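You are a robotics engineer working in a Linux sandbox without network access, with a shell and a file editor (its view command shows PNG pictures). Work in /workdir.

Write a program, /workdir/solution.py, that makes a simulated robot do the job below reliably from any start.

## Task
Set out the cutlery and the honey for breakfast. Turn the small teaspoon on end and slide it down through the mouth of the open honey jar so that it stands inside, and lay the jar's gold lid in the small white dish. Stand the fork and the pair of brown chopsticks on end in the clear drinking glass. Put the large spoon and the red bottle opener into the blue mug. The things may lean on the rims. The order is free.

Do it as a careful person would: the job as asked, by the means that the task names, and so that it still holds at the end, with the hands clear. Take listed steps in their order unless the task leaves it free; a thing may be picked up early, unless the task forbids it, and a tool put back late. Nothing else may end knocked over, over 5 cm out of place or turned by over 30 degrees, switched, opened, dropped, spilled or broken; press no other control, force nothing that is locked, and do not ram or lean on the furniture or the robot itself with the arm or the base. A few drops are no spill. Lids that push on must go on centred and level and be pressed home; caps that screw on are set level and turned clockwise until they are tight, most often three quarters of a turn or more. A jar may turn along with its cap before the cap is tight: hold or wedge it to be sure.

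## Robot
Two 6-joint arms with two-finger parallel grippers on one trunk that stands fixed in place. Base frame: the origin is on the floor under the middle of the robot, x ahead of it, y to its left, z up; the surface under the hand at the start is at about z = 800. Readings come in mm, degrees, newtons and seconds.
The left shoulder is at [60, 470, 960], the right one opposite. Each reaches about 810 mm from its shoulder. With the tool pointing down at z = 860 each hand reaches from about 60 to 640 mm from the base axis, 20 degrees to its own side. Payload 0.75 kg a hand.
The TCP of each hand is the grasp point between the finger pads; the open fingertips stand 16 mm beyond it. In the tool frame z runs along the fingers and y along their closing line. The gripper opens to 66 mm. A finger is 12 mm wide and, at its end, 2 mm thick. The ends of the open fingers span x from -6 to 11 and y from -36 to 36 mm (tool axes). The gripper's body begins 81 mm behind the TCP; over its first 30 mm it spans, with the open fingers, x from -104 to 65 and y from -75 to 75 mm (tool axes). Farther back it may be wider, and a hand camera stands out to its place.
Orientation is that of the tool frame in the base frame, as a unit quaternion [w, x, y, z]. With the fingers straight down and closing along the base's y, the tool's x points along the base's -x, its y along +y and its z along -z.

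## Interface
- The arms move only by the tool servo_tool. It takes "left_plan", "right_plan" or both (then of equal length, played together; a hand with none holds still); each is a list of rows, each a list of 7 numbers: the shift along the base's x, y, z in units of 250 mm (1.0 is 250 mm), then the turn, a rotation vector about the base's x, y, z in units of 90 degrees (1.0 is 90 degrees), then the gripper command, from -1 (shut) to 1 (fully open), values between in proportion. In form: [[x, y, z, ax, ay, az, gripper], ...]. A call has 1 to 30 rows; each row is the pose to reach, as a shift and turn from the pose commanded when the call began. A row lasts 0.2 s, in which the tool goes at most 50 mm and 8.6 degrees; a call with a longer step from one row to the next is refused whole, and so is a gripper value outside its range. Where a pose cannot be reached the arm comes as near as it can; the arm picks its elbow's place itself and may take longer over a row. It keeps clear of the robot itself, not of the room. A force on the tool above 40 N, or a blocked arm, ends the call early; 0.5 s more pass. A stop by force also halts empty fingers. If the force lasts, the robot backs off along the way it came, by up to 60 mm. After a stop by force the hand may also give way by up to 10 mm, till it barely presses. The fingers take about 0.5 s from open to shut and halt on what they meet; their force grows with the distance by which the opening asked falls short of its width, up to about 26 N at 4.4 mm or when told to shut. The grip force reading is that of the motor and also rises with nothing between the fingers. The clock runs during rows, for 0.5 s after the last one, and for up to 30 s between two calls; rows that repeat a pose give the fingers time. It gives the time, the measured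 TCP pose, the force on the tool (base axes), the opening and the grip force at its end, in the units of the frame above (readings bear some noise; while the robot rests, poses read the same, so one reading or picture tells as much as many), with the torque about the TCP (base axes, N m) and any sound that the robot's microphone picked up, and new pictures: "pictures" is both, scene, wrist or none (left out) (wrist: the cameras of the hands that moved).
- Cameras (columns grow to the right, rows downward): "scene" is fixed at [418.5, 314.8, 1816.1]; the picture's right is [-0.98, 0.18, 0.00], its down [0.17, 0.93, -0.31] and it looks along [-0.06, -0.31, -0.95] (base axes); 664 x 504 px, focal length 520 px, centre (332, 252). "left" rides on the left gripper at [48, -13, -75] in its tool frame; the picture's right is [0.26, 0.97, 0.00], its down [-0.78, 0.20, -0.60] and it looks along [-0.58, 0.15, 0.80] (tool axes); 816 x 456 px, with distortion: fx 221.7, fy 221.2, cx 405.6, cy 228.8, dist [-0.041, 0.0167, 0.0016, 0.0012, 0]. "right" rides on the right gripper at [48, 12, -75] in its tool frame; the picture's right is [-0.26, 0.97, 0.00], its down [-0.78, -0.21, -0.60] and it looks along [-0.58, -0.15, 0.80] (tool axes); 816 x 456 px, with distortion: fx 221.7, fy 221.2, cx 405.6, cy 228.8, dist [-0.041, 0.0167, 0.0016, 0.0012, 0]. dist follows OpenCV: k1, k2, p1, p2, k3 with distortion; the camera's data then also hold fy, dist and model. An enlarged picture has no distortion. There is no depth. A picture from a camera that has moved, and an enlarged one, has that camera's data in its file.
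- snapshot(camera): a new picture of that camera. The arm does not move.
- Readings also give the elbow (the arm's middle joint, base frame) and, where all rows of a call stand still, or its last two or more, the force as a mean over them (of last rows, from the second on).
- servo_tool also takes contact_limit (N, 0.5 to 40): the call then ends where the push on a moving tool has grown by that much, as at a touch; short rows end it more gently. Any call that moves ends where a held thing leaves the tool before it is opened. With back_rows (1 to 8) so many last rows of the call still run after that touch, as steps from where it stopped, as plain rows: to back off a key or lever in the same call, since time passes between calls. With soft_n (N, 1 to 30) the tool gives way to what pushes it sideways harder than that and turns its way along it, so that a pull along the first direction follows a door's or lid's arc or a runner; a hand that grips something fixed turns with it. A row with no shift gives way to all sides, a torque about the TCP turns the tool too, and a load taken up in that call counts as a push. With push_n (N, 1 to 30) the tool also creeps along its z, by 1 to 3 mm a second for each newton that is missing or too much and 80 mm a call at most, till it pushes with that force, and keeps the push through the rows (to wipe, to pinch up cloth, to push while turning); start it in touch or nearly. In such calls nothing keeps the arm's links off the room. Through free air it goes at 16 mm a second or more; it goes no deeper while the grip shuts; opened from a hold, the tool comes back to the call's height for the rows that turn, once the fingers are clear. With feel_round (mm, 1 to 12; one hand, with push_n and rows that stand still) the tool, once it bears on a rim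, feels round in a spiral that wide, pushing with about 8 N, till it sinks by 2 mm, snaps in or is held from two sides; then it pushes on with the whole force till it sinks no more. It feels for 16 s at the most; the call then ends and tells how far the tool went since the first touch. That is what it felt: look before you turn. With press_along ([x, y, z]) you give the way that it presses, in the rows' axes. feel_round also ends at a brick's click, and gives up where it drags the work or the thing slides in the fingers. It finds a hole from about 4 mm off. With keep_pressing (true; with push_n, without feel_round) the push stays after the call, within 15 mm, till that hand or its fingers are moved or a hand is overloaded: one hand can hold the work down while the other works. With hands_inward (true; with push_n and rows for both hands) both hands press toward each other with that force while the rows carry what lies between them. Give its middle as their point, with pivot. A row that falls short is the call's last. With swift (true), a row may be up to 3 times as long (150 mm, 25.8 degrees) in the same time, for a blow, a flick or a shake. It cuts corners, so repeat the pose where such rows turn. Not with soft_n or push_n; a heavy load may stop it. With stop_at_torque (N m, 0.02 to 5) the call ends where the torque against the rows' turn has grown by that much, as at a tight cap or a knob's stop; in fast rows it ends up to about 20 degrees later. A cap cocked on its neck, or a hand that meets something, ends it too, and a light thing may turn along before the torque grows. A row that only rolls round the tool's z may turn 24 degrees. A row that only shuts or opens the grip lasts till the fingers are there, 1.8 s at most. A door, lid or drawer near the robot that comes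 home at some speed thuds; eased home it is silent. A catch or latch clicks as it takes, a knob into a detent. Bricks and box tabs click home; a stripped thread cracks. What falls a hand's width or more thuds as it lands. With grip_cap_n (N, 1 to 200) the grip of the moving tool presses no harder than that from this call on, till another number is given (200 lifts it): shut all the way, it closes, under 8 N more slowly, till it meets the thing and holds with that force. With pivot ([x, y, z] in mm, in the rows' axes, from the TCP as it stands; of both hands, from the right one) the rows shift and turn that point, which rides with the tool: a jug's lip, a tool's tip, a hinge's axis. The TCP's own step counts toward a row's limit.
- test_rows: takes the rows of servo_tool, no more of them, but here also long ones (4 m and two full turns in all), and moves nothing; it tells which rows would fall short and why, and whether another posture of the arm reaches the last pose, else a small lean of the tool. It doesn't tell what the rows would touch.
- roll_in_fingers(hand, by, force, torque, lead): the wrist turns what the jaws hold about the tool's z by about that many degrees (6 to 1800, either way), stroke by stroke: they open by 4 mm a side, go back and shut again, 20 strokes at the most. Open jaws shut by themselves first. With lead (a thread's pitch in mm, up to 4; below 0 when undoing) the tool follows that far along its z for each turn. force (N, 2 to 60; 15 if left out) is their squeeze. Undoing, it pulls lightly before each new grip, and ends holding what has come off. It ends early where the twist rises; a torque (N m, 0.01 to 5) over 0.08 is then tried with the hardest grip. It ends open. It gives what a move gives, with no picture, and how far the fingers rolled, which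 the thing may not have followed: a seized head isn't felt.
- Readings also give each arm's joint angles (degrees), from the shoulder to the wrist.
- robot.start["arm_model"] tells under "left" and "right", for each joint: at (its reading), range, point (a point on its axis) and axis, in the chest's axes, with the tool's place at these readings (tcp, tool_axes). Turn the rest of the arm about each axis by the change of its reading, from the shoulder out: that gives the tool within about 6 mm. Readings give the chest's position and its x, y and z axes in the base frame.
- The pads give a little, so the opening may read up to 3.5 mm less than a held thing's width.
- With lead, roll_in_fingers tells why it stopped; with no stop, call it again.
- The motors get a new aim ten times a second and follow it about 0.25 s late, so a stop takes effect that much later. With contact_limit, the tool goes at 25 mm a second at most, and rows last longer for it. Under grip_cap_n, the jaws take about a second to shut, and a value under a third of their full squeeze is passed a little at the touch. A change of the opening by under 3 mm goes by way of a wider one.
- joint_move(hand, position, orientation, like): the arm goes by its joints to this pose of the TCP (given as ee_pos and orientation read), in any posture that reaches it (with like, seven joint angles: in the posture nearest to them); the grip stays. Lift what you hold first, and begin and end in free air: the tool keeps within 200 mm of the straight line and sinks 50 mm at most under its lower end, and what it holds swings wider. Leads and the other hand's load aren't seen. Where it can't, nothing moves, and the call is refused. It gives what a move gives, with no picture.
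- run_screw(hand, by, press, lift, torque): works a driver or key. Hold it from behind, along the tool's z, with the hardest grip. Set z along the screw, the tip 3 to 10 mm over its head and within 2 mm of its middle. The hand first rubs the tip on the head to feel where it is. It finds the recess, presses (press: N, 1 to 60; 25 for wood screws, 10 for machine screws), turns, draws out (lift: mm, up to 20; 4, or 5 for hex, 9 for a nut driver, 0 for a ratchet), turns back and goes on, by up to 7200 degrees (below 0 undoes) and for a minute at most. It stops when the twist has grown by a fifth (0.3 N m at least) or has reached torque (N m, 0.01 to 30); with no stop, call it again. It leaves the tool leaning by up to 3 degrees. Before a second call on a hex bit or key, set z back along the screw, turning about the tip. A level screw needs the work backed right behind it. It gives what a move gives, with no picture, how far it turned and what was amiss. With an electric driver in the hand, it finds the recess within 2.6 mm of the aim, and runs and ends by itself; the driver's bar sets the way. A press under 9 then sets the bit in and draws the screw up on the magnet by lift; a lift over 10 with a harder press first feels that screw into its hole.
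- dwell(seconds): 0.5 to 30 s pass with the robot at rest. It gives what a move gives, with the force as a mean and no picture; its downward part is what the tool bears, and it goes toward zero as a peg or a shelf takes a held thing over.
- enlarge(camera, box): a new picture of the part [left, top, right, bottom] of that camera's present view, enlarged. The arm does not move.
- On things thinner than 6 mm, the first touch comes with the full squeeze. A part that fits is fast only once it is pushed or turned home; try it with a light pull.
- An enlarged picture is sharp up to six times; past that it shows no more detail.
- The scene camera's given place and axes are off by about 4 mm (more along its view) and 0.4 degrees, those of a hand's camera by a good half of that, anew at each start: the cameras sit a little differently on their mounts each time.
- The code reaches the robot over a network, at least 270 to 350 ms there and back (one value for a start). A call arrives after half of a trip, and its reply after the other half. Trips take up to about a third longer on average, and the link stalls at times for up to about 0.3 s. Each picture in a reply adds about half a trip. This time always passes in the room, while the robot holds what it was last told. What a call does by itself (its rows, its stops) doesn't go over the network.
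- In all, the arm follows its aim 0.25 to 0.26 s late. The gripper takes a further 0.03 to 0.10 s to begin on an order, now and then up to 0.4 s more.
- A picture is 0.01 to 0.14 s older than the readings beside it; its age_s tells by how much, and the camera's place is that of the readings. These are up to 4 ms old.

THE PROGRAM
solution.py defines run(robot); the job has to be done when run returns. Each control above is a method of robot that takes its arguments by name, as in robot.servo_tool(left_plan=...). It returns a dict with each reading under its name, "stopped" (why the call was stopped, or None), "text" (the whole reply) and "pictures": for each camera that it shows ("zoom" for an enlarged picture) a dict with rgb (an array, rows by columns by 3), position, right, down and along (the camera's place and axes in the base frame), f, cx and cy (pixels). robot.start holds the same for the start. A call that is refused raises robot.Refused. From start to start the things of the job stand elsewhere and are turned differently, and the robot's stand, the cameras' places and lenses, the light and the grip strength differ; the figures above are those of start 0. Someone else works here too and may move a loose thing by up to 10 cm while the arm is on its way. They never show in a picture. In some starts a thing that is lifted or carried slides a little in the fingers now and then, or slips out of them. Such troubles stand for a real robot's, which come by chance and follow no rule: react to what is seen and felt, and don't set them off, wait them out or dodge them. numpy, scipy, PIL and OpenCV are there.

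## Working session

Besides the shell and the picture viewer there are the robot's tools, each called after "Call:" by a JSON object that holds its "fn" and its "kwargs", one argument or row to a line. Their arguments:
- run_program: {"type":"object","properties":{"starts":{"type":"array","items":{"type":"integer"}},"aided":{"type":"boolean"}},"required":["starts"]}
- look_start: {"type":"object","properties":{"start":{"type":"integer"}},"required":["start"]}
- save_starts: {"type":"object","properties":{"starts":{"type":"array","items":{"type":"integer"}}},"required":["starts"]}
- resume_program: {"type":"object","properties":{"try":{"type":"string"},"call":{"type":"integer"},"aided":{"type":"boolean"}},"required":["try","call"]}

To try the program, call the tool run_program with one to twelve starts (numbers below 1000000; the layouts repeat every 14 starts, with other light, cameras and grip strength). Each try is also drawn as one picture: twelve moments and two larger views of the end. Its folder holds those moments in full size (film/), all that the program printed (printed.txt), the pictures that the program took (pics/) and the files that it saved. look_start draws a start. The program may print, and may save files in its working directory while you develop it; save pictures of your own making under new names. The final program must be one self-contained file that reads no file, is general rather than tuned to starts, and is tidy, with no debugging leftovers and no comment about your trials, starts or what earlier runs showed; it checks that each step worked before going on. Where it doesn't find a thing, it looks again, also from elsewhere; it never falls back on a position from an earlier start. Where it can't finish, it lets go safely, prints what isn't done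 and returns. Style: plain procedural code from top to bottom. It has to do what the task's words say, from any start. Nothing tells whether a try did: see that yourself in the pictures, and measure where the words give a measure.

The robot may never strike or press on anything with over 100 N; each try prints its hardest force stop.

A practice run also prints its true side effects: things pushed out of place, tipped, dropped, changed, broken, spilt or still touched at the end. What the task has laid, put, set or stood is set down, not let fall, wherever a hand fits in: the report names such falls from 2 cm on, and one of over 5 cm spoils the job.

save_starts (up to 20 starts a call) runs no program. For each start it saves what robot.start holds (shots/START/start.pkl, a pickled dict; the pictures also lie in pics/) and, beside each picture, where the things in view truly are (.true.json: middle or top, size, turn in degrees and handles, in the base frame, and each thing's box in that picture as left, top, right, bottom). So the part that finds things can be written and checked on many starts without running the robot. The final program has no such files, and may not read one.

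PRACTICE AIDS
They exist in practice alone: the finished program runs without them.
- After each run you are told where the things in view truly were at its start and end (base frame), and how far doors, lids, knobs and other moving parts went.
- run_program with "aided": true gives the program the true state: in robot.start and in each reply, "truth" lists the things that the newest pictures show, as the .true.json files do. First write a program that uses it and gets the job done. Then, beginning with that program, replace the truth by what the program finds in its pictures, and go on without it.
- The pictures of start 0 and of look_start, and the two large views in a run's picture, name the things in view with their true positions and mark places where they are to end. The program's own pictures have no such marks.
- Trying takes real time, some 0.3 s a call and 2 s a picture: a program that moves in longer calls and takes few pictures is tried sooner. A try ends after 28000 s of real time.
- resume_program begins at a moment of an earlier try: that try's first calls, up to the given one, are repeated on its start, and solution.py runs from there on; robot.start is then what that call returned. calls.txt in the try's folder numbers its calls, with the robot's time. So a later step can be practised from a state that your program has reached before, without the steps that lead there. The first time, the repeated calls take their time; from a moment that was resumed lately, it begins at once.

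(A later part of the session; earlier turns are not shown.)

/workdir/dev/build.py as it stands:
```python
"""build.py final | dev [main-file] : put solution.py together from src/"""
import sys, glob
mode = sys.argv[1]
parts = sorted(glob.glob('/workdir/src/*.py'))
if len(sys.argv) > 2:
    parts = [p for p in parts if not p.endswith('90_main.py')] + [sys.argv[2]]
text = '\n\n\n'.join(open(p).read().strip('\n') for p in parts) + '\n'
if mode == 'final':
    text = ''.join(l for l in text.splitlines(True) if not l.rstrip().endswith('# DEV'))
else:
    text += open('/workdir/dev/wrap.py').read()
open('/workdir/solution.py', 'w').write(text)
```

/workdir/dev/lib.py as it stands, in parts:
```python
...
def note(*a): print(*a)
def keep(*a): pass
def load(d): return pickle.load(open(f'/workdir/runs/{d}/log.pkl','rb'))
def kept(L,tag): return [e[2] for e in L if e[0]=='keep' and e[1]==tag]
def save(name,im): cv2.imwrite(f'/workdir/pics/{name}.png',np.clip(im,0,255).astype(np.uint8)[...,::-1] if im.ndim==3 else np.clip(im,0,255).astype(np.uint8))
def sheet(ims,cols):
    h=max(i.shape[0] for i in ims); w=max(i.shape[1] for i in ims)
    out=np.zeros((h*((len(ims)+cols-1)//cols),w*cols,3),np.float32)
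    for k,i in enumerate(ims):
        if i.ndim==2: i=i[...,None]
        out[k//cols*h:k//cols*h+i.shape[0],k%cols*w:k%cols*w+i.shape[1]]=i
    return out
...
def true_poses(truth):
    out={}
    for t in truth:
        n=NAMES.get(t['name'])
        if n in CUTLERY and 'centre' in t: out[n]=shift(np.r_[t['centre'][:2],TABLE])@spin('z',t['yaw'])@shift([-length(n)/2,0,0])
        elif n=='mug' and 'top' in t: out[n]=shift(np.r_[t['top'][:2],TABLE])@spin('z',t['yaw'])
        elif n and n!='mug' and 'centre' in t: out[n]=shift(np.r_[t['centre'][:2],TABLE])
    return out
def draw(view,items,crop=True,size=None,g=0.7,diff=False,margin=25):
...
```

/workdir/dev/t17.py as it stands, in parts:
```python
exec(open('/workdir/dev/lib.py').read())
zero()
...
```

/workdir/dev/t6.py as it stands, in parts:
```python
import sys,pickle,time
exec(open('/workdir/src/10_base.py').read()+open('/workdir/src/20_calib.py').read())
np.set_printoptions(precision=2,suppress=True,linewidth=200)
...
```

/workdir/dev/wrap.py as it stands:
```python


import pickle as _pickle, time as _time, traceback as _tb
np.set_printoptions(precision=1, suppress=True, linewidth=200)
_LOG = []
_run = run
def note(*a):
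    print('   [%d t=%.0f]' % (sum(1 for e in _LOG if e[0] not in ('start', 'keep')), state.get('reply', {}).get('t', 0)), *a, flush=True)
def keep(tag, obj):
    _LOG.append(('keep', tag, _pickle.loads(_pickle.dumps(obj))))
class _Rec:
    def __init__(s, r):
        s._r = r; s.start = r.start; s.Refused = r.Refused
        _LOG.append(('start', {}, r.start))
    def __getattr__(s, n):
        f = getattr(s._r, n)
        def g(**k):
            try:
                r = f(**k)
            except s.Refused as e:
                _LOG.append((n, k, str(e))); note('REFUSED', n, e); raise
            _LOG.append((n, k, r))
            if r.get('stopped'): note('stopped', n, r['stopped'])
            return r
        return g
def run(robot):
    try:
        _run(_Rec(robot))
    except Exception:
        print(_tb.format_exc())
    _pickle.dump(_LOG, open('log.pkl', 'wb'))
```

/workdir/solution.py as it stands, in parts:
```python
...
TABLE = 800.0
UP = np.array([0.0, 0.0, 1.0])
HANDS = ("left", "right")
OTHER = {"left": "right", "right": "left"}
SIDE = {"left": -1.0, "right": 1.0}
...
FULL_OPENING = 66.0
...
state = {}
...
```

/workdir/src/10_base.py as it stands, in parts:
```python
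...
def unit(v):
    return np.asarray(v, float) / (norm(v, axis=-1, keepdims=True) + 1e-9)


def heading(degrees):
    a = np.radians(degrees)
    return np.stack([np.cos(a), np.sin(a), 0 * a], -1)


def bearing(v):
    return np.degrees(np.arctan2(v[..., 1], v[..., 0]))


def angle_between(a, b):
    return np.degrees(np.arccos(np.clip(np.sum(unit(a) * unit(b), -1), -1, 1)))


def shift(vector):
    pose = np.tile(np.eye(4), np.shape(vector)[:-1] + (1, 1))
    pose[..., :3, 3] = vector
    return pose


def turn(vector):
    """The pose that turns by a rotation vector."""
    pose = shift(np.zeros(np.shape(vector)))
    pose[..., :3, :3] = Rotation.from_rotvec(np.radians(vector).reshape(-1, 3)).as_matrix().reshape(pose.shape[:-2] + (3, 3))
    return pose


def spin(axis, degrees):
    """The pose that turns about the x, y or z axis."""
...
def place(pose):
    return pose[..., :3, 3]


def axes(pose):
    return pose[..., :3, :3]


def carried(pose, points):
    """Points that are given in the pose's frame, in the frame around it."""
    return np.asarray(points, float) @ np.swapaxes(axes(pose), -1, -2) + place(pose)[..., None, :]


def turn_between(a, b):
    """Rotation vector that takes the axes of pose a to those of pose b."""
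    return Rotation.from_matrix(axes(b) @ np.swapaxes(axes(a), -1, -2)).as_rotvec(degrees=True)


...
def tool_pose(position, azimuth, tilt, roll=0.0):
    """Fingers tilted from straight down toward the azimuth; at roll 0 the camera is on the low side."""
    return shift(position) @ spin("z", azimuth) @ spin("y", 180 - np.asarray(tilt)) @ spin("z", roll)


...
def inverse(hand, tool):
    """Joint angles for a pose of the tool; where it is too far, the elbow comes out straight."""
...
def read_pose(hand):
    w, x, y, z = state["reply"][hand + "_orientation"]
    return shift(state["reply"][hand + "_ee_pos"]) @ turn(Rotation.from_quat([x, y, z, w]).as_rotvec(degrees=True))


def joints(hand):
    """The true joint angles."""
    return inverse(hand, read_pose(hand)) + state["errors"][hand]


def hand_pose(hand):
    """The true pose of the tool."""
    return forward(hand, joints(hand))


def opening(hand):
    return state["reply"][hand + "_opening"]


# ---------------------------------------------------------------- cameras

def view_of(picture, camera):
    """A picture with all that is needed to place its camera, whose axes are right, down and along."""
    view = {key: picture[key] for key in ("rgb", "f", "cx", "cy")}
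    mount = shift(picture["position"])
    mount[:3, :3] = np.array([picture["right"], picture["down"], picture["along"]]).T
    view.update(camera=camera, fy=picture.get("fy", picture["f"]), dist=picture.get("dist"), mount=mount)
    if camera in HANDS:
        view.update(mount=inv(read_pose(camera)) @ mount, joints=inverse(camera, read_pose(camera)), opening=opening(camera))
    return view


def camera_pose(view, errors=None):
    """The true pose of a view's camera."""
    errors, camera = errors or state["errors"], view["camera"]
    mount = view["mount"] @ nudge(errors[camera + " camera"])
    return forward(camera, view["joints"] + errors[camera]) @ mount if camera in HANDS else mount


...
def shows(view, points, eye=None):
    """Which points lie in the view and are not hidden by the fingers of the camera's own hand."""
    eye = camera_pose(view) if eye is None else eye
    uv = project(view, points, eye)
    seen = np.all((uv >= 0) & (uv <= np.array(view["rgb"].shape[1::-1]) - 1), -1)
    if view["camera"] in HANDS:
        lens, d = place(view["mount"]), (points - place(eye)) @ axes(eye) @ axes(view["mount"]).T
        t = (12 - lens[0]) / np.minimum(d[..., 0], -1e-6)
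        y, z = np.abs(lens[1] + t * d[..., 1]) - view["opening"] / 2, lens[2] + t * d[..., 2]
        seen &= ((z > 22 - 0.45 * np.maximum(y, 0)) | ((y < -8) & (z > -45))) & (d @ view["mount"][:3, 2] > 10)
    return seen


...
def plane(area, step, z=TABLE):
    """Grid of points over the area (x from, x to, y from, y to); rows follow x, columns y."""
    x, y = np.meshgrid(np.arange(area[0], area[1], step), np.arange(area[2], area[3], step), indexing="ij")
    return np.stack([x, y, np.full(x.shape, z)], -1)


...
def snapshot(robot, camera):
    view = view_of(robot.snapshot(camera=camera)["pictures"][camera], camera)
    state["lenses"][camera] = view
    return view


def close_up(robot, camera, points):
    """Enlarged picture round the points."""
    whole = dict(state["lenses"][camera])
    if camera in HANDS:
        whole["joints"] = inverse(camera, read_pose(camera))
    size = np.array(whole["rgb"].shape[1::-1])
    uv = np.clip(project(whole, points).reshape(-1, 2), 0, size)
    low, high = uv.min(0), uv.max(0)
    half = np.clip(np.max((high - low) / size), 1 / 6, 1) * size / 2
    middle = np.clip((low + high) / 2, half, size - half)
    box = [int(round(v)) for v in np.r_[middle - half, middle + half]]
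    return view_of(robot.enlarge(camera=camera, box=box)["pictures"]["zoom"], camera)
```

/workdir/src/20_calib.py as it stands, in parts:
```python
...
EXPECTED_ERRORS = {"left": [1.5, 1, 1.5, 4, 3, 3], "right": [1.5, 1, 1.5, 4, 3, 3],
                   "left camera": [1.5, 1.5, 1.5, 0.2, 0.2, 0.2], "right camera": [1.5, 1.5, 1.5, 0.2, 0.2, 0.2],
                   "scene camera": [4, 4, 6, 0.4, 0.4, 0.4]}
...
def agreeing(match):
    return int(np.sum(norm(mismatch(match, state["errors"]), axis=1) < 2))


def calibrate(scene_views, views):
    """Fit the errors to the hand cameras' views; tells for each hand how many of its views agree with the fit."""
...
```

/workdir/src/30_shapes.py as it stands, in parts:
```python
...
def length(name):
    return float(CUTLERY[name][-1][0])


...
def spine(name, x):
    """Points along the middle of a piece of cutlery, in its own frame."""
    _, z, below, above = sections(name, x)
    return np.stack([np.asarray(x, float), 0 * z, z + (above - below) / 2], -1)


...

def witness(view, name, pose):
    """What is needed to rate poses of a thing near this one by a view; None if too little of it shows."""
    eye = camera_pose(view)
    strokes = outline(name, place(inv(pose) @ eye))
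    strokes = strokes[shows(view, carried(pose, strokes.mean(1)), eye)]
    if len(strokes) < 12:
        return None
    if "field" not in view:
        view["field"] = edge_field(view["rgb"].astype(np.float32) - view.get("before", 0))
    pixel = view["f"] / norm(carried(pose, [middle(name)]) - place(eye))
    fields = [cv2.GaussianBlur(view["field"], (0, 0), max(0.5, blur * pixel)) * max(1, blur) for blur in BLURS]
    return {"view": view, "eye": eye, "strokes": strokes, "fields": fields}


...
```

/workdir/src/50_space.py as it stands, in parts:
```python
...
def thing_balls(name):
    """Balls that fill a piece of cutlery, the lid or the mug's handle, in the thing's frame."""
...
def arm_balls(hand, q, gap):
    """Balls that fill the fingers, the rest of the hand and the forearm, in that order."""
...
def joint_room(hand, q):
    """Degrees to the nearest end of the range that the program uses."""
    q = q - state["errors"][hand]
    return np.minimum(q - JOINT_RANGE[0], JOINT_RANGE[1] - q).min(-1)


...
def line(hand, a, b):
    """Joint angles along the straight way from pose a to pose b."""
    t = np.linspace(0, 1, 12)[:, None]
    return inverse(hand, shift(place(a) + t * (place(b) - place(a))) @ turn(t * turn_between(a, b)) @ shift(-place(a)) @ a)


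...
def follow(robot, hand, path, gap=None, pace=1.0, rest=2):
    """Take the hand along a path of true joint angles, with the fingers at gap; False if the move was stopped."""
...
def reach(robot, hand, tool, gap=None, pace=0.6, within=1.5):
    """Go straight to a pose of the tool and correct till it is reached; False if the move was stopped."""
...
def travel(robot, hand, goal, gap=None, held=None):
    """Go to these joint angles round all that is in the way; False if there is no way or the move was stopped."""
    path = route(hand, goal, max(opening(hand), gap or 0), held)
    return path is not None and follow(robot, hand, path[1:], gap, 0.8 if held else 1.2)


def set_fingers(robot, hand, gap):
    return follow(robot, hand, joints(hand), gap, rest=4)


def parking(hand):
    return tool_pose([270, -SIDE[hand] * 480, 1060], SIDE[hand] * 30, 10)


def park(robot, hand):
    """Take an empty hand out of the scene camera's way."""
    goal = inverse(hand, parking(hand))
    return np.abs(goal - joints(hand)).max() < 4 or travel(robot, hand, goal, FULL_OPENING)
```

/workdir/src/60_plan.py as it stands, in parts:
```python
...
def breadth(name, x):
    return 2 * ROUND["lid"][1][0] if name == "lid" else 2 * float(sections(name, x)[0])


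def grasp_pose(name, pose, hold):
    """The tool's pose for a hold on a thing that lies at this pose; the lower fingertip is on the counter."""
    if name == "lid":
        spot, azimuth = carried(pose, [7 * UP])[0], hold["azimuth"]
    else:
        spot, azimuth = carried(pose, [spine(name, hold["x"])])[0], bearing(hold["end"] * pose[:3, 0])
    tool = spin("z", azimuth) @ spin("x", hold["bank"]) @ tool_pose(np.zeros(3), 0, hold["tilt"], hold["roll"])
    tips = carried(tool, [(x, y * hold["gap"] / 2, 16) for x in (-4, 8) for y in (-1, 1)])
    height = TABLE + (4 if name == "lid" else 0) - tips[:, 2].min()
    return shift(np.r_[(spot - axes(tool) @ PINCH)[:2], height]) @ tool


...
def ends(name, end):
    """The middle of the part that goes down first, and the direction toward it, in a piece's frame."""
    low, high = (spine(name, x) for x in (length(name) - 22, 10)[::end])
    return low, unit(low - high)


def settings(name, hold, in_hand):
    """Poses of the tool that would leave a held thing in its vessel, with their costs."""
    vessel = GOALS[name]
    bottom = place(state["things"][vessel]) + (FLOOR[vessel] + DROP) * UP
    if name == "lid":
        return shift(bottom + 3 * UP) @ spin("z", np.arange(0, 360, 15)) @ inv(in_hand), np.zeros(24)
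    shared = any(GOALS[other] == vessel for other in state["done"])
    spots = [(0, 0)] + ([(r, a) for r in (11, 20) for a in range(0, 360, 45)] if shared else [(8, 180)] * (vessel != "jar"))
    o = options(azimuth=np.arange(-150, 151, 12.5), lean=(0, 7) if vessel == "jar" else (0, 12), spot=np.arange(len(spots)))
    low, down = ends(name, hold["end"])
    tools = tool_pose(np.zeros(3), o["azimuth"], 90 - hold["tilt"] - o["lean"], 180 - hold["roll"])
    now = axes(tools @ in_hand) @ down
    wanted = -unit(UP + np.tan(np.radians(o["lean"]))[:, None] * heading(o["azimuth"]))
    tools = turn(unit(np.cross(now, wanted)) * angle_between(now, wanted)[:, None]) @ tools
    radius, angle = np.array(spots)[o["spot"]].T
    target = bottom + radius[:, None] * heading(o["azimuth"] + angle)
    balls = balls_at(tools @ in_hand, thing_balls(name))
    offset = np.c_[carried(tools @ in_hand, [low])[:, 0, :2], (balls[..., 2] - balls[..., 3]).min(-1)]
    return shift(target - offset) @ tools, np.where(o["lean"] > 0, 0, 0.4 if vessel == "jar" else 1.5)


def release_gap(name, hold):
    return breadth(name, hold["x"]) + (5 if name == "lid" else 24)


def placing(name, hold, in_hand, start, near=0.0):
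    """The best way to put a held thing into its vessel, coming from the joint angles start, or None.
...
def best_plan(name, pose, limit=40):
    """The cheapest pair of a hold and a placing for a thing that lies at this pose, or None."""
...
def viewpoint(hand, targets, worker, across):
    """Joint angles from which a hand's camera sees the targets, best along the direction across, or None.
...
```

```bash
cd /workdir; python3 - <<'E'
s=open('dev/lib.py').read()
s=s.replace("elif n=='mug' and 'top' in t: out[n]=shift(np.r_[t['top'][:2],TABLE])@spin('z',t['yaw'])","elif n=='mug' and 'centre' in t: out[n]=shift(np.r_[t['centre'][:2],TABLE])@spin('z',t['yaw'])@shift([-18.5,0,0])")
open('dev/lib.py','w').write(s)
E
export OMP_NUM_THREADS=1; (python3 dev/t17.py 0 4 5 6 7 8 > /tmp/a.txt &  python3 dev/t17.py 9 10 11 12 13 > /tmp/b.txt; wait); cat /tmp/a.txt /tmp/b.txt | grep -v ' lid ' | cut -c1-100
```

```text
0 teaspo r end 1 x 14 t -3 r 180 b -10 c 3.5 0.8 az 13 room 19 in 9 view  0.4s 5.3s
0 bottle r end 1 x 32 t 14 r 0 b 0 c 0.0 0.3 az -12 room 23 in 12 view  0.8s 4.8s
0 large  r end -1 x 108 t 22 r 180 b 0 c 0.1 4.3 az -25 room 12 in 5 view  12.0s 4.9s
0 fork l end -1 x 110 t 14 r 0 b 0 c 0.0 0.3 az -100 room 24 in 22 view  1.2s 5.7s
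0 chopst l end 1 x 112 t 14 r 0 b 0 c 0.0 1.6 az -87 room 27 in 6 view  4.6s 6.0s
4 missing ['mug']
4 teaspo r end 1 x 22 t 14 r 180 b 0 c 0.0 0.7 az 88 room 24 in 9 view  1.5s 4.7s
4 fork l end 1 x 84 t 14 r 0 b 0 c 0.3 0.3 az 0 room 28 in 13 view  1.0s 4.6s
4 chopst l end 1 x 92 t 14 r 0 b 0 c 0.2 3.6 az 0 room 19 in 2 view  9.1s 4.4s
5 missing ['jar']
5 bottle r end 1 x 32 t 14 r 0 b 0 c 0.0 0.3 az -12 room 23 in 12 view  0.6s 4.4s
5 large  r end -1 x 108 t 6 r 180 b 0 c 1.2 4.9 az -25 room 10 in 5 view  12.2s 5.2s
5 fork l end -1 x 110 t 14 r 0 b 0 c 0.0 0.3 az 0 room 28 in 21 view  1.1s 4.9s
5 chopst l end 1 x 112 t 14 r 180 b 0 c 0.0 1.5 az -13 room 24 in 6 view  5.9s 5.2s
6 teaspo r end 1 x 22 t 14 r 180 b 0 c 0.0 0.8 az -0 room 24 in 9 view  0.7s 5.2s
6 bottle r end 1 x 32 t 14 r 0 b 0 c 0.0 0.6 az 88 room 18 in 12 view  0.9s 5.1s
6 large  r end -1 x 108 t 14 r 180 b 10 c 1.2 4.1 az 100 room 13 in 5 view  13.9s 5.1s
6 fork l end -1 x 110 t 14 r 0 b 0 c 0.0 0.3 az 0 room 28 in 21 view  1.1s 4.8s
6 chopst l end 1 x 112 t 14 r 180 b 0 c 0.0 1.5 az -13 room 24 in 6 view  6.4s 5.2s
7 teaspo l end 1 x 22 t 14 r 0 b 0 c 0.0 0.7 az 0 room 21 in 9 view  0.7s 5.5s
7 bottle r end 1 x 32 t 14 r 0 b 0 c 0.0 0.4 az 63 room 18 in 12 view  0.6s 4.9s
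7 large  r end -1 x 108 t 14 r 180 b 0 c 0.0 4.2 az 75 room 12 in 5 view  12.0s 5.8s
7 fork l end 1 x 84 t 14 r 0 b 0 c 0.3 0.3 az 13 room 28 in 13 view  1.1s 5.3s
7 chopst l end 1 x 92 t 14 r 0 b 0 c 0.2 3.5 az 13 room 19 in 2 view  12.0s 4.4s
8 teaspo r end 1 x 14 t 14 r 0 b 0 c 0.3 1.7 az 12 room 11 in 9 view  0.4s 3.5s
8 bottle r end 1 x 32 t 14 r 0 b 0 c 0.0 0.5 az 63 room 18 in 12 view  0.5s 4.8s
8 large  r end -1 x 108 t 14 r 180 b 0 c 0.0 4.6 az -0 room 13 in 4 view  13.9s 5.2s
8 fork l end 1 x 84 t 14 r 0 b 0 c 0.3 0.3 az 0 room 28 in 13 view  0.8s 5.1s
8 chopst r end 1 x 92 t 14 r 0 b 0 c 0.2 3.5 az -0 room 19 in 2 view  9.1s 5.7s
9 teaspo r end 1 x 22 t -3 r 180 b 0 c 1.4 1.7 az -12 room 11 in 9 view  0.7s 5.3s
9 bottle r end 1 x 32 t 6 r 180 b 0 c 0.3 0.4 az -13 room 22 in 12 view  0.6s 5.3s
9 large  r end -1 x 108 t 14 r 180 b 0 c 0.0 4.1 az -25 room 12 in 5 view  13.0s 5.3s
9 fork l end -1 x 110 t 6 r 180 b 0 c 0.3 0.3 az -112 room 26 in 22 view  1.2s 5.3s
9 chopst l end 1 x 112 t 14 r 180 b 0 c 0.0 1.6 az -100 room 30 in 6 view  8.8s 5.7s
10 teaspo l end 1 x 22 t 6 r 0 b 19 c 4.9 0.7 az 0 room 16 in 9 view  0.3s 5.8s
10 bottle r end 1 x 32 t 14 r 0 b 0 c 0.0 0.3 az -12 room 23 in 12 view  0.6s 5.0s
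10 large  r end -1 x 108 t 14 r 0 b 0 c 0.0 4.1 az -25 room 12 in 5 view  10.7s 5.3s
10 fork l end -1 x 110 t 30 r 180 b 0 c 0.5 0.3 az -0 room 31 in 21 view  1.1s 4.9s
10 chopst l end 1 x 92 t 14 r 180 b 0 c 0.2 1.6 az -113 room 21 in 6 view  7.8s 5.5s
11 missing ['jar']
11 bottle r end 1 x 32 t 14 r 0 b 0 c 0.0 0.4 az 75 room 18 in 12 view  0.7s 4.5s
11 large  r end -1 x 108 t 30 r 180 b 0 c 0.5 4.4 az 63 room 13 in 5 view  12.0s 4.6s
11 fork l end -1 x 110 t 14 r 0 b 0 c 0.0 0.3 az 0 room 28 in 21 view  1.2s 4.9s
11 chopst l end 1 x 112 t 14 r 0 b 0 c 0.0 1.5 az -12 room 24 in 6 view  5.5s 4.8s
12 teaspo r end 1 x 22 t 14 r 180 b 0 c 0.3 0.8 az 63 room 20 in 9 view  0.8s 5.2s
12 bottle r end 1 x 32 t 14 r 180 b 0 c 0.0 0.5 az -38 room 24 in 12 view  0.6s 4.4s
12 large  r end -1 x 108 t 6 r 180 b 0 c 0.1 4.6 az -50 room 10 in 5 view  11.7s 5.5s
12 fork l end -1 x 110 t 14 r 0 b 0 c 0.0 0.3 az -0 room 28 in 22 view  0.9s 4.7s
12 chopst l end 1 x 112 t 14 r 0 b 0 c 0.0 1.5 az 13 room 30 in 6 view  6.8s 7.2s
13 teaspo r end 1 x 22 t 14 r 0 b 0 c 0.0 0.7 az 13 room 21 in 9 view  0.6s 5.5s
13 bottle r end 1 x 32 t 14 r 0 b 0 c 0.0 0.3 az -25 room 18 in 12 view  0.8s 5.4s
13 large  r end 1 x 50 t 14 r 180 b 0 c 0.7 8.8 az 50 room 17 in -2 view  10.4s 3.9s
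13 fork l end -1 x 110 t 6 r 180 b 0 c 0.2 0.3 az -100 room 26 in 22 view  0.7s 5.0s
13 chopst l end 1 x 112 t 14 r 0 b 0 c 0.0 1.6 az 13 room 19 in 6 view  3.0s 5.0s
```

```bash
cd /workdir; cat > dev/exp2.py <<'E'
LOOKOUTS = (([430, 250, 1000], 0, -25), ([480, 100, 1000], 80, -20), ([480, 200, 1010], -130, -20),
            ([400, 200, 1020], -30, 30), ([520, 250, 1000], -90, 10), ([380, 130, 1020], 40, -10))
NAMES={'teaspoon':'teaspoon','spoon':'large spoon','fork':'fork','bottle opener':'bottle opener','chopsticks':'chopsticks','honey jar':'jar','tumbler':'glass','mug':'mug','dip dish':'dish','lid':'lid'}
def last_truth():
    return [e[2]['truth'] for e in _LOG if e[0] != 'keep' and not isinstance(e[2], str) and e[2].get('truth')][-1]
def true_poses(truth):
    out={}
    for t in truth:
        n=NAMES.get(t['name'])
        if n in CUTLERY and 'centre' in t: out[n]=shift(np.r_[t['centre'][:2],TABLE])@spin('z',t['yaw'])@shift([-length(n)/2,0,0])
        elif n=='mug' and 'centre' in t: out[n]=shift(np.r_[t['centre'][:2],TABLE])@spin('z',t['yaw'])@shift([-18.5,0,0])
        elif n and n!='mug' and 'centre' in t: out[n]=shift(np.r_[t['centre'][:2],TABLE])
    return out
def truth_of(name):
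    return [(t['centre'], t['yaw'], t['tilt'], t['foot_top_z']) for t in last_truth() if NAMES.get(t['name']) == name and 'centre' in t]

def scene_tiles(robot):
    return [close_up(robot, "scene", plane((x - 150, x + 151, y - 140, y + 141), 10))
            for x in (350, 640) for y in (-380, -125, 130, 390)]

def around(name, pose, margin):
    if name in CUTLERY:
        points = carried(pose, thing_balls(name)[:, :3])
    else:
        points = carried(pose, [r * heading(a) + z * UP for r, z in ROUND[name] for a in range(0, 360, 45)])
    return (points[:, None] + margin * np.vstack([np.eye(3), -np.eye(3)])).reshape(-1, 3)

def survey(robot, tiles=None):
    for hand in HANDS: park(robot, hand)
    snapshot(robot, 'scene'); T = true_poses(last_truth())
    tiles = tiles or [close_up(robot, "scene", plane((230, 700, y - 170, y + 171), 10)) for y in (-230, 40, 310)]
    out = []
    for name, pose in T.items():
        if name in state['done']: continue
        if name in state['things'] and norm(place(pose) - place(state['true'][name])) < 3: continue
        state['true'][name] = pose
        state['things'][name], s = fit(name, tiles, pose, [6, 6, 0, 0, 0, 4 * (name in CUTLERY)])
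        out.append('%s %.2f %s' % (name, s, place(state['things'][name])[:2] - place(pose)[:2]))
    note('survey', *out)
    keep('survey', (tiles, T, state['things'], state['done']))

def touch_down(robot, hand, tool):
    for depth in (2, 5, 8):
        goal = shift(-depth * UP) @ tool
        follow(robot, hand, line(hand, hand_pose(hand), goal)[1:], pace=0.25)
        note('touch', depth, place(hand_pose(hand)) - place(tool), state['reply'][hand + '_wrist_force'])
        if place(hand_pose(hand))[2] > place(goal)[2] + 1.5: break

def do(robot, name):
    things = state['things']; vessel = GOALS[name]
    plan = best_plan(name, things[name])
    if not plan: note('no plan'); return False
    hold, way = plan['hold'], plan['way']; hand = hold['hand']; other = OTHER[hand]
    note(name, {k: v for k, v in hold.items() if k not in ('tool', 'lifted')}, 'az', bearing(way['down'][:3, 2]).round(), way['cost'], way['room'], way['inside'])
    H = inv(hold['tool']) @ things[name]
    worker = arm_balls(hand, np.vstack([hold['lifted'], inverse(hand, shift(LOOK_HEIGHT * UP) @ hold['tool']), way['joints'][[0, 4, 6]]]), 40).reshape(-1, 4)
    top = WALLS[vessel][2]
    q = viewpoint(other, place(things[vessel]) + np.outer([top, top + 35, top + 85], UP), worker, way['down'][:3, 1])
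    if q is None or not travel(robot, other, q, FULL_OPENING): note('no viewpoint')
    frame = np.vstack([around(vessel, things[vessel], 20), around(name, way['above'] @ H, 30)])
    before = {c: close_up(robot, c, frame) for c in (other, 'scene')}
    def watch():
        return [dict(close_up(robot, c, frame), before=before[c]['rgb']) for c in before]
    if not travel(robot, hand, inverse(hand, shift(LOOK_HEIGHT * UP) @ hold['tool']), FULL_OPENING): note('no way there'); return False
    view = close_up(robot, hand, around(name, things[name], 25))
    pose, s = fit(name, [view], things[name], [6, 6, 0, 0, 0, 4 * (name in CUTLERY)])
    note('wrist look %.2f' % s, place(pose) - place(things[name]), turn_between(things[name], pose), truth_of(name))
    keep('look', (name, view, things[name], pose, last_truth()))
    if s < 0.2: return False
    things[name] = pose
    tool = grasp_pose(name, pose, hold)
    reach(robot, hand, shift((22 if name == 'lid' else 14) * UP) @ tool, hold['gap'])
    note('above', place(hand_pose(hand)) - place(tool), turn_between(tool, hand_pose(hand)))
    keep('near', (name, snapshot(robot, hand), pose, last_truth()))
    if name == 'lid': reach(robot, hand, tool, pace=0.25); note('at', place(hand_pose(hand)) - place(tool))
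    else: touch_down(robot, hand, tool)
    set_fingers(robot, hand, 0)
    note('shut', opening(hand), breadth(name, hold['x']), state['reply'][hand + '_finger_force'], place(hand_pose(hand)) - place(tool))
    H = inv(hand_pose(hand)) @ pose
    H = shift([0, -carried(H, [spine(name, hold['x']) if name in CUTLERY else np.zeros(3)])[0, 1], 0]) @ H
    ok = follow(robot, hand, line(hand, hand_pose(hand), shift(LIFT * UP) @ tool)[1:], pace=0.4)
    keep('lifted', (name, snapshot(robot, hand), hand_pose(hand) @ H, last_truth()))
    note('lifted', opening(hand), truth_of(name))
    way = placing(name, hold, H, joints(hand))
    if ok and way: ok = travel(robot, hand, way['joints'][0], held=(name, H)) and reach(robot, hand, way['above'], within=3)
    if not ok or not way:
        note('lost', opening(hand)); set_fingers(robot, hand, 40); follow(robot, hand, line(hand, hand_pose(hand), shift(40 * UP) @ hand_pose(hand))[1:]); return False
    views = watch(); own = snapshot(robot, hand)
    tool = hand_pose(hand)
    pose, s = fit(name, views, tool @ H, [8, 2, 3, 2, 6, 2] if name in CUTLERY else [3, 2, 3, 2, 4, 0], tool @ shift(PINCH))
    vp, vs = fit(vessel, list(before.values()), things[vessel], [4, 4, 0, 0, 0, 0])
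    D = shift(-PINCH) @ inv(tool) @ pose @ inv(H) @ shift(PINCH)
    note('hover %.2f' % s, opening(hand), 'in hand', place(D), turn_between(np.eye(4), D), 'vessel %.2f' % vs, place(vp) - place(things[vessel]), truth_of(name), truth_of(vessel))
    keep('hover', (name, views, own, tool, H, pose, vp, hold, last_truth()))
    if s > 0.2: H = inv(tool) @ pose
    things[vessel] = vp
    way = placing(name, hold, H, joints(hand), 0.1) or way
    reach(robot, hand, way['above'])
    reach(robot, hand, shift(20 * UP) @ way['down'], pace=0.4, within=3)
    follow(robot, hand, line(hand, hand_pose(hand), way['down'])[1:], pace=0.25)
    keep('down', (name, watch(), hand_pose(hand) @ H, last_truth()))
    note('down', place(hand_pose(hand)) - place(way['down']), opening(hand), truth_of(name), 'lowest', carried(hand_pose(hand) @ H, thing_balls(name)[:, :3])[:, 2].min().round())
    set_fingers(robot, hand, release_gap(name, hold))
    follow(robot, hand, line(hand, hand_pose(hand), way['back'])[1:], pace=0.4)
    views = watch()
    note('left', truth_of(name), truth_of(vessel))
    keep('left', (name, views, way['down'] @ H, things[vessel], hold, last_truth()))
    things[name] = way['down'] @ H
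    if name != 'lid' and truth_of(name):
        c = np.array(truth_of(name)[0][0]); az = bearing(c - place(things[vessel])); S = things[name]
        low, down = ends(name, hold['end']); p = carried(S, [low])[0]
        now = axes(S) @ down; foot = place(things[vessel]) - 14 * heading(az) + (p[2] - TABLE - 4) * UP
        wanted = unit(foot - (place(things[vessel]) + (WALLS[vessel][0] - 4) * heading(az) + top * UP))
        things[name] = shift(foot) @ turn(unit(np.cross(now, wanted)) * angle_between(now, wanted)) @ shift(-p) @ S
    state['done'].append(name)
    return True

def run(robot):
    state.update(reply=robot.start, errors={k: np.zeros(6) for k in EXPECTED_ERRORS}, things={}, done=[], arms={}, true={})
    state['lenses'] = {c: view_of(p, c) for c, p in robot.start['pictures'].items()}
    for hand in HANDS:
        q = inverse(hand, parking(hand))
        x, y, z, w = Rotation.from_matrix(axes(parking(hand))).as_quat()
        state['reply'] = robot.joint_move(hand=hand, position=place(parking(hand)).tolist(), orientation=[w, x, y, z], like=np.insert(q, 2, 0).tolist())
        state['arms'][hand] = {'aim': q, 'slack': np.zeros(6), 'gap': FULL_OPENING}
    tiles = scene_tiles(robot)
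    views = []
    for hand in HANDS:
        s = -SIDE[hand]
        for (x, y, z), az, tilt in LOOKOUTS:
            q = inverse(hand, tool_pose([x, s * y, z], s * az, tilt))
            if joint_room(hand, q) > 0 and travel(robot, hand, q): views.append(snapshot(robot, hand))
            else: note('lookout', hand, q)
        park(robot, hand)
    note(calibrate(tiles, views), [agreeing(m) for m in state['matches']], state['errors'])
    keep('errors', state['errors']); keep('calib', (tiles, views))
    survey(robot, tiles)
    for name in GOALS:
        for attempt in range(3):
            ok = do(robot, name)
            survey(robot)
            if ok: break
E
python3 dev/build.py dev dev/exp2.py
```

```text
(no output)
```

Call:
{"fn": "run_program", "kwargs": {
  "starts": [0],
  "aided": true
}}

```text
start 0: the program ran to its end; ended at 162 s after 72 calls; force stops 0; side effects: dip dish was pushed out of place; dip dish is still touched; picture: runs/005_start0/film.png
truly, at the start (base frame, mm): teaspoon middle [496.0, -40.0, 807.0], turned 115.0 degrees; honey jar top [593.0, -22.0, 804.0], turned 171.0 degrees; fork middle [430.0, 220.0, 811.0], turned -90.0 degrees; tumbler top [517.0, 105.0, 812.0], turned -27.0 degrees; chopsticks middle [386.0, 163.0, 804.0], turned 95.0 degrees; bottle opener middle [317.0, -101.0, 812.0], turned 92.0 degrees; spoon middle [401.0, -208.0, 809.0], turned 93.0 degrees; lid middle [360.0, 350.0, 807.0], turned -90.0 degrees; dip dish middle [501.0, 299.0, 815.0], turned 94.0 degrees; mug middle [543.0, -184.0, 847.0], turned -94.0 degrees; tumbler middle [517.0, 105.0, 846.0], turned -27.0 degrees; honey jar middle [593.0, -22.0, 848.0], turned 171.0 degrees
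truly, at the end (base frame, mm): teaspoon middle [496.0, -40.0, 807.0], turned 115.0 degrees; fork middle [430.0, 220.0, 811.0], turned -90.0 degrees; tumbler top [517.0, 105.0, 812.0], turned -27.0 degrees; chopsticks middle [386.0, 163.0, 804.0], turned 95.0 degrees; bottle opener middle [317.0, -101.0, 812.0], turned 92.0 degrees; mug top [544.0, -166.0, 807.0], turned -94.0 degrees; spoon middle [401.0, -208.0, 809.0], turned 93.0 degrees; lid middle [271.0, 477.0, 1042.0], turned -120.0 degrees; dip dish middle [273.0, 476.0, 1039.0], turned 64.0 degrees
truly, parts that move: kitchen scale tare button slides from 0 (shut) to 2 (open) mm: -0 at the start, -0 to -0 on the way, -0 at the end; front dust tab turns from 0 (shut) to 150 (open) degrees: -0 at the start, -0 to -0 on the way, -0 at the end; carton flap turns from 0 (shut) to 170 (open) degrees: 0 at the start, 0 to 0 on the way, 0 at the end; kettle switch turns from 0 (shut) to 14 (open) degrees: 0 at the start, 0 to 0 on the way, 0 at the end
   [38 t=78] {'left': 6, 'right': 6} [114, 152, 175, 112, 108, 91, 182, 168, 223, 159, 151, 211] {'left': array([ 0.9, -0.2,  0.5, -1.5, -0.4,  0.3]), 'right': array([ 1. ,  0.1,  0.1, -3.8,  1.4,  2.7]), 'left camera': array([-0.1,  1.8, -4. ,  0. ,  0.1,  0. ]), 'right camera': array([ 2.4,  0. ,  0.7,  0.1, -0.1, -0.1]), 'scene camera': array([-0.6,  1.9,  5.3, -0.1,  0.7, -0. ])}
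   [39 t=78] survey teaspoon 0.61 [-4.5 -1.2] fork 0.48 [-1.2  3.2] chopsticks 0.41 [-5.3 -2.2] bottle opener 0.60 [-5.9 -2.7] large spoon 0.50 [-6.3  0.3] lid 0.59 [-2.8 -1.3] dish 0.63 [-3. -3.]
   [39 t=78] lid {'azimuth': 0, 'tilt': 0, 'roll': 0, 'bank': 0, 'gap': 66.0, 'end': 0, 'x': 0, 'cost': np.float64(0.0), 'hand': 'left'} az 0.0 0.2972522231558321 48.99999999999977 9.499999999999943
   [44 t=114] wrist look 0.54 [ 0.6 -0.6  0. ] [0. 0. 0.] [([360.0, 350.0, 807.0], -90.0, 0, [800.0, 814.0])]
   [46 t=118] above [-0.3 -0.3 20.7] [ 0.3 -0.   0.4]
   [49 t=122] at [-0.  -0.6 -0.2]
   [50 t=124] shut 58.6 59.0 26.1 [ 0.6 -1.7 -0.3]
   [52 t=126] lifted 58.6 [([358.0, 352.0, 842.0], -90.0, 2, [834.0, 850.0])]
   [57 t=135] hover 0.29 58.6 in hand [-4.3  3.5  0.5] [-1.2 -1.6 -0. ] vessel 0.44 [0.2 0.3 0. ] [([501.0, 298.0, 859.0], -90.0, 1, [852.0, 867.0])] [([501.0, 299.0, 815.0], 94.0, 0, [800.0, 830.0])]
   [62 t=143] down [ 0.4  0.8 -0.6] 58.6 [([497.0, 296.0, 825.0], -90.0, 1, [817.0, 833.0])] lowest 823.0
   [66 t=149] left [([496.0, 294.0, 865.0], -90.0, 5, [855.0, 876.0])] [([498.0, 294.0, 862.0], 94.0, 1, [847.0, 878.0])]
   [72 t=160] survey dish 0.07 [-17.7  -2.2]
Traceback (most recent call last):
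  File "solution.py", line 1068, in run
    _run(_Rec(robot))
    ~~~~^^^^^^^^^^^^^
  File "solution.py", line 1038, in run
    ok = do(robot, name)
  File "solution.py", line 949, in do
    plan = best_plan(name, things[name])
  File "solution.py", line 871, in best_plan
    way = placing(name, hold, inv(hold["tool"]) @ pose, hold["lifted"])
  File "solution.py", line 841, in placing
    down, cost = settings(name, hold, in_hand)
                 ~~~~~~~~^^^^^^^^^^^^^^^^^^^^^
  File "solution.py", line 813, in settings
    bottom = place(state["things"][vessel]) + (FLOOR[vessel] + DROP) * UP
                   ~~~~~~~~~~~~~~~^^^^^^^^
KeyError: 'jar'
```

```bash
cd /workdir; cat > dev/t18.py <<'E'
exec(open('/workdir/dev/lib.py').read())
L=load(sys.argv[1]); state['errors']=kept(L,'errors')[-1]
ims=[]
for name,views,own,tool,H,pose,vp,hold,tr in kept(L,'hover'):
    for v in views:
        ims.append(draw(v,[(name,tool@H,(255,0,0)),(name,pose,(0,255,0)),(GOALS[name],vp,(0,128,255))],size=(620,420)))
    ims.append(draw(own,[(name,tool@H,(255,0,0)),(name,pose,(0,255,0)),(GOALS[name],vp,(0,128,255))],size=(620,420)))
for name,views,pose,tr in kept(L,'down'):
    for v in views: ims.append(draw(v,[(name,pose,(0,255,0))],size=(620,420),margin=100))
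for name,views,pose,vp,hold,tr in kept(L,'left'):
    ims.append(draw(views[0],[(name,pose,(0,255,0))],size=(620,420),crop=False))
save('a',sheet(ims,3))
E
OMP_NUM_THREADS=1 python3 dev/t18.py 005_start0
```

```text
(no output)
```

View /workdir/pics/a.png

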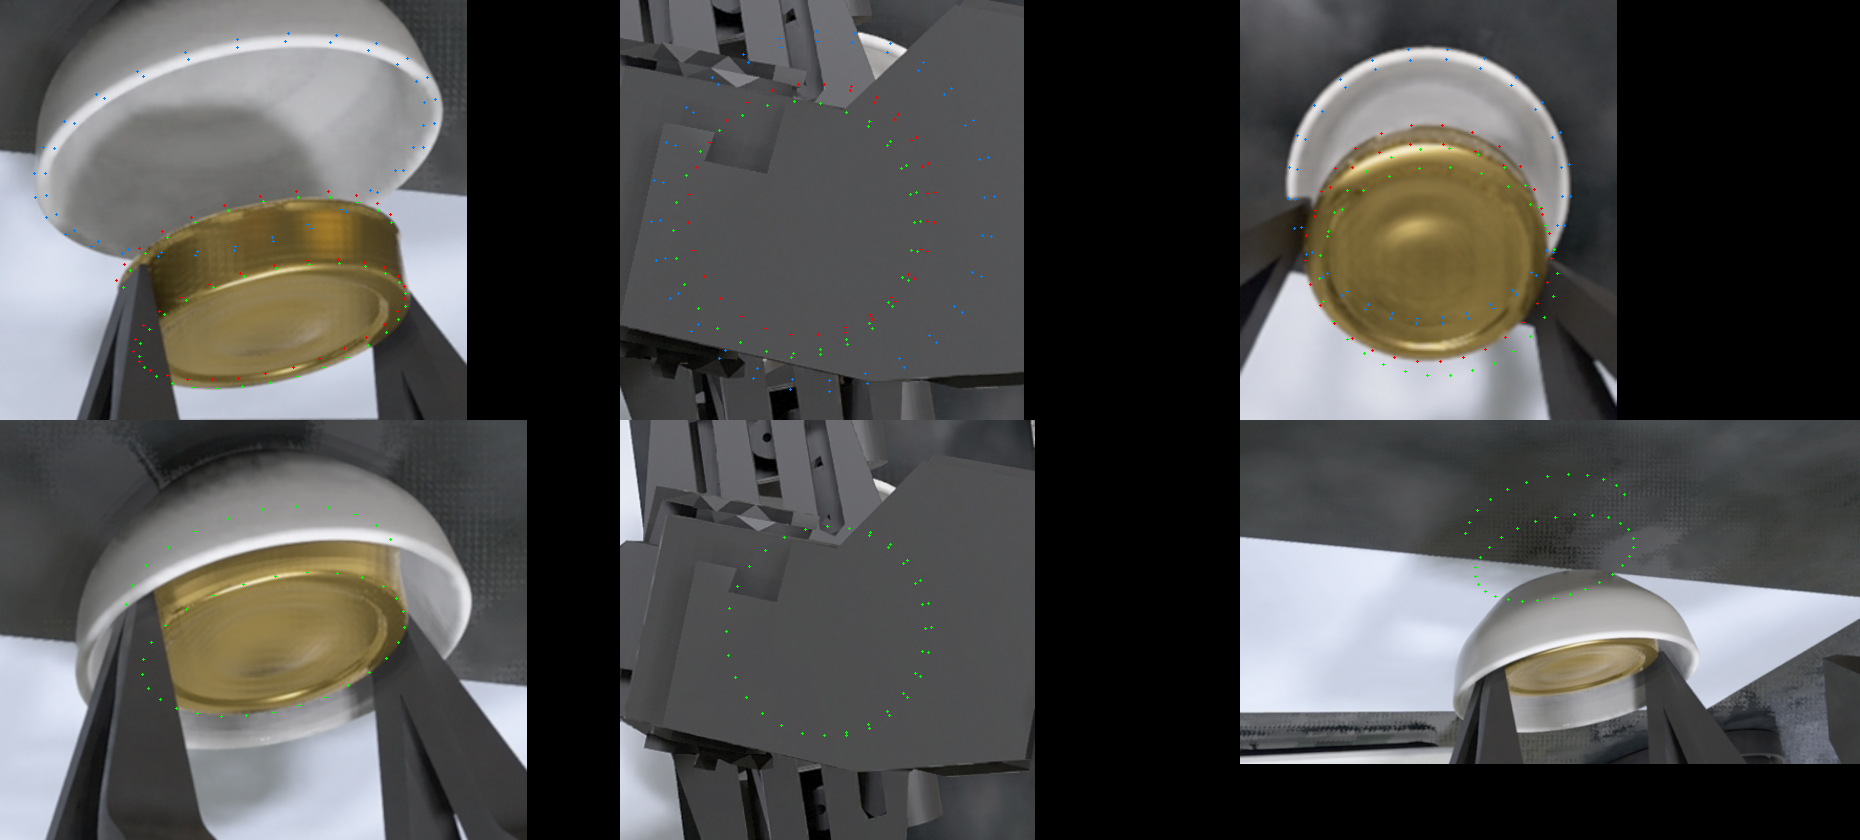

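```bash
cd /workdir; python3 - <<'E'
import re
s=open('src/30_shapes.py').read()
s=s.replace('''    strokes = strokes[shows(view, carried(pose, strokes.mean(1)), eye)]
''','''    points = carried(pose, strokes.mean(1))
    strokes = strokes[shows(view, points, eye) & ~behind_arms(view, points, place(eye))]
''')
s=s.replace('''def witness(view''','''def behind_arms(view, points, eye):
    """Which points an arm, other than the camera's own, hides from the point eye."""
    balls = np.vstack([arm_balls(hand, q + state["errors"][hand], gap)
                       for hand, (q, gap) in view["arms"].items() if hand != view["camera"]])
    sight = unit(eye - points)
    offset = balls[:, :3] - points[:, None]
    along = np.clip(np.sum(offset * sight[:, None], -1), 0, norm(eye - points, axis=1)[:, None])
    return np.any(norm(offset - along[..., None] * sight[:, None], axis=-1) < balls[:, 3], 1)


def witness(view''')
open('src/30_shapes.py','w').write(s)
s=open('src/10_base.py').read()
s=s.replace('''    view.update(camera=camera, fy=picture.get("fy", picture["f"]), dist=picture.get("dist"), mount=mount)
    if camera in HANDS:
        view.update(mount=inv(read_pose(camera)) @ mount, joints=inverse(camera, read_pose(camera)), opening=opening(camera))
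    return view
''','''    return dict(view, camera=camera, fy=picture.get("fy", picture["f"]), dist=picture.get("dist"), arms=arms_as_read(),
                mount=inv(read_pose(camera)) @ mount if camera in HANDS else mount)
''')
s=s.replace('''# ---------------------------------------------------------------- cameras
''','''def arms_as_read():
    return {hand: (inverse(hand, read_pose(hand)), opening(hand)) for hand in HANDS}


# ---------------------------------------------------------------- cameras
''')
s=s.replace('view["joints"] + errors[camera]','view["arms"][camera][0] + errors[camera]').replace('view["opening"] / 2','view["arms"][view["camera"]][1] / 2')
s=s.replace('''    whole = dict(state["lenses"][camera])
    if camera in HANDS:
        whole["joints"] = inverse(camera, read_pose(camera))
''','''    whole = dict(state["lenses"][camera], arms=arms_as_read())
''')
s=s.replace('''    view = view_of(robot.snapshot(camera=camera)["pictures"][camera], camera)
    state["lenses"][camera] = view
    return view
''','''    return view_of(robot.snapshot(camera=camera)["pictures"][camera], camera)
''')
open('src/10_base.py','w').write(s)
s=open('src/60_plan.py').read()
s=s.replace('(4 if name == "lid" else 0)','(6 if name == "lid" else 0)').replace('shift(bottom + 3 * UP)','shift(bottom + 7 * UP)').replace('(5 if name == "lid" else 24)','(4 if name == "lid" else 24)')
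open('src/60_plan.py','w').write(s)
s=open('dev/exp2.py').read()
s=s.replace('''    return [e[2]['truth'] for e in _LOG if e[0] != 'keep' and not isinstance(e[2], str) and e[2].get('truth')][-1]
''','''    out = {}
    for e in _LOG:
        if e[0] != 'keep' and not isinstance(e[2], str):
            for t in e[2].get('truth') or []:
                if t['name'] in NAMES: out.pop((t['name'], 'top' in t), 0); out[t['name'], 'top' in t] = t
    return list(out.values())
''')
s=s.replace('''        elif n=='mug' and''','''        elif n and 'top' in t: out[n]=shift(np.r_[t['top'][:2],TABLE])@spin('z',t['yaw'])
        elif n=='mug' and''')
s=s.replace("own = snapshot(robot, hand)","own = snapshot(robot, hand); views = views + [own]")
open('dev/exp2.py','w').write(s)
E
python3 dev/build.py dev dev/exp2.py
```

```text
(no output)
```

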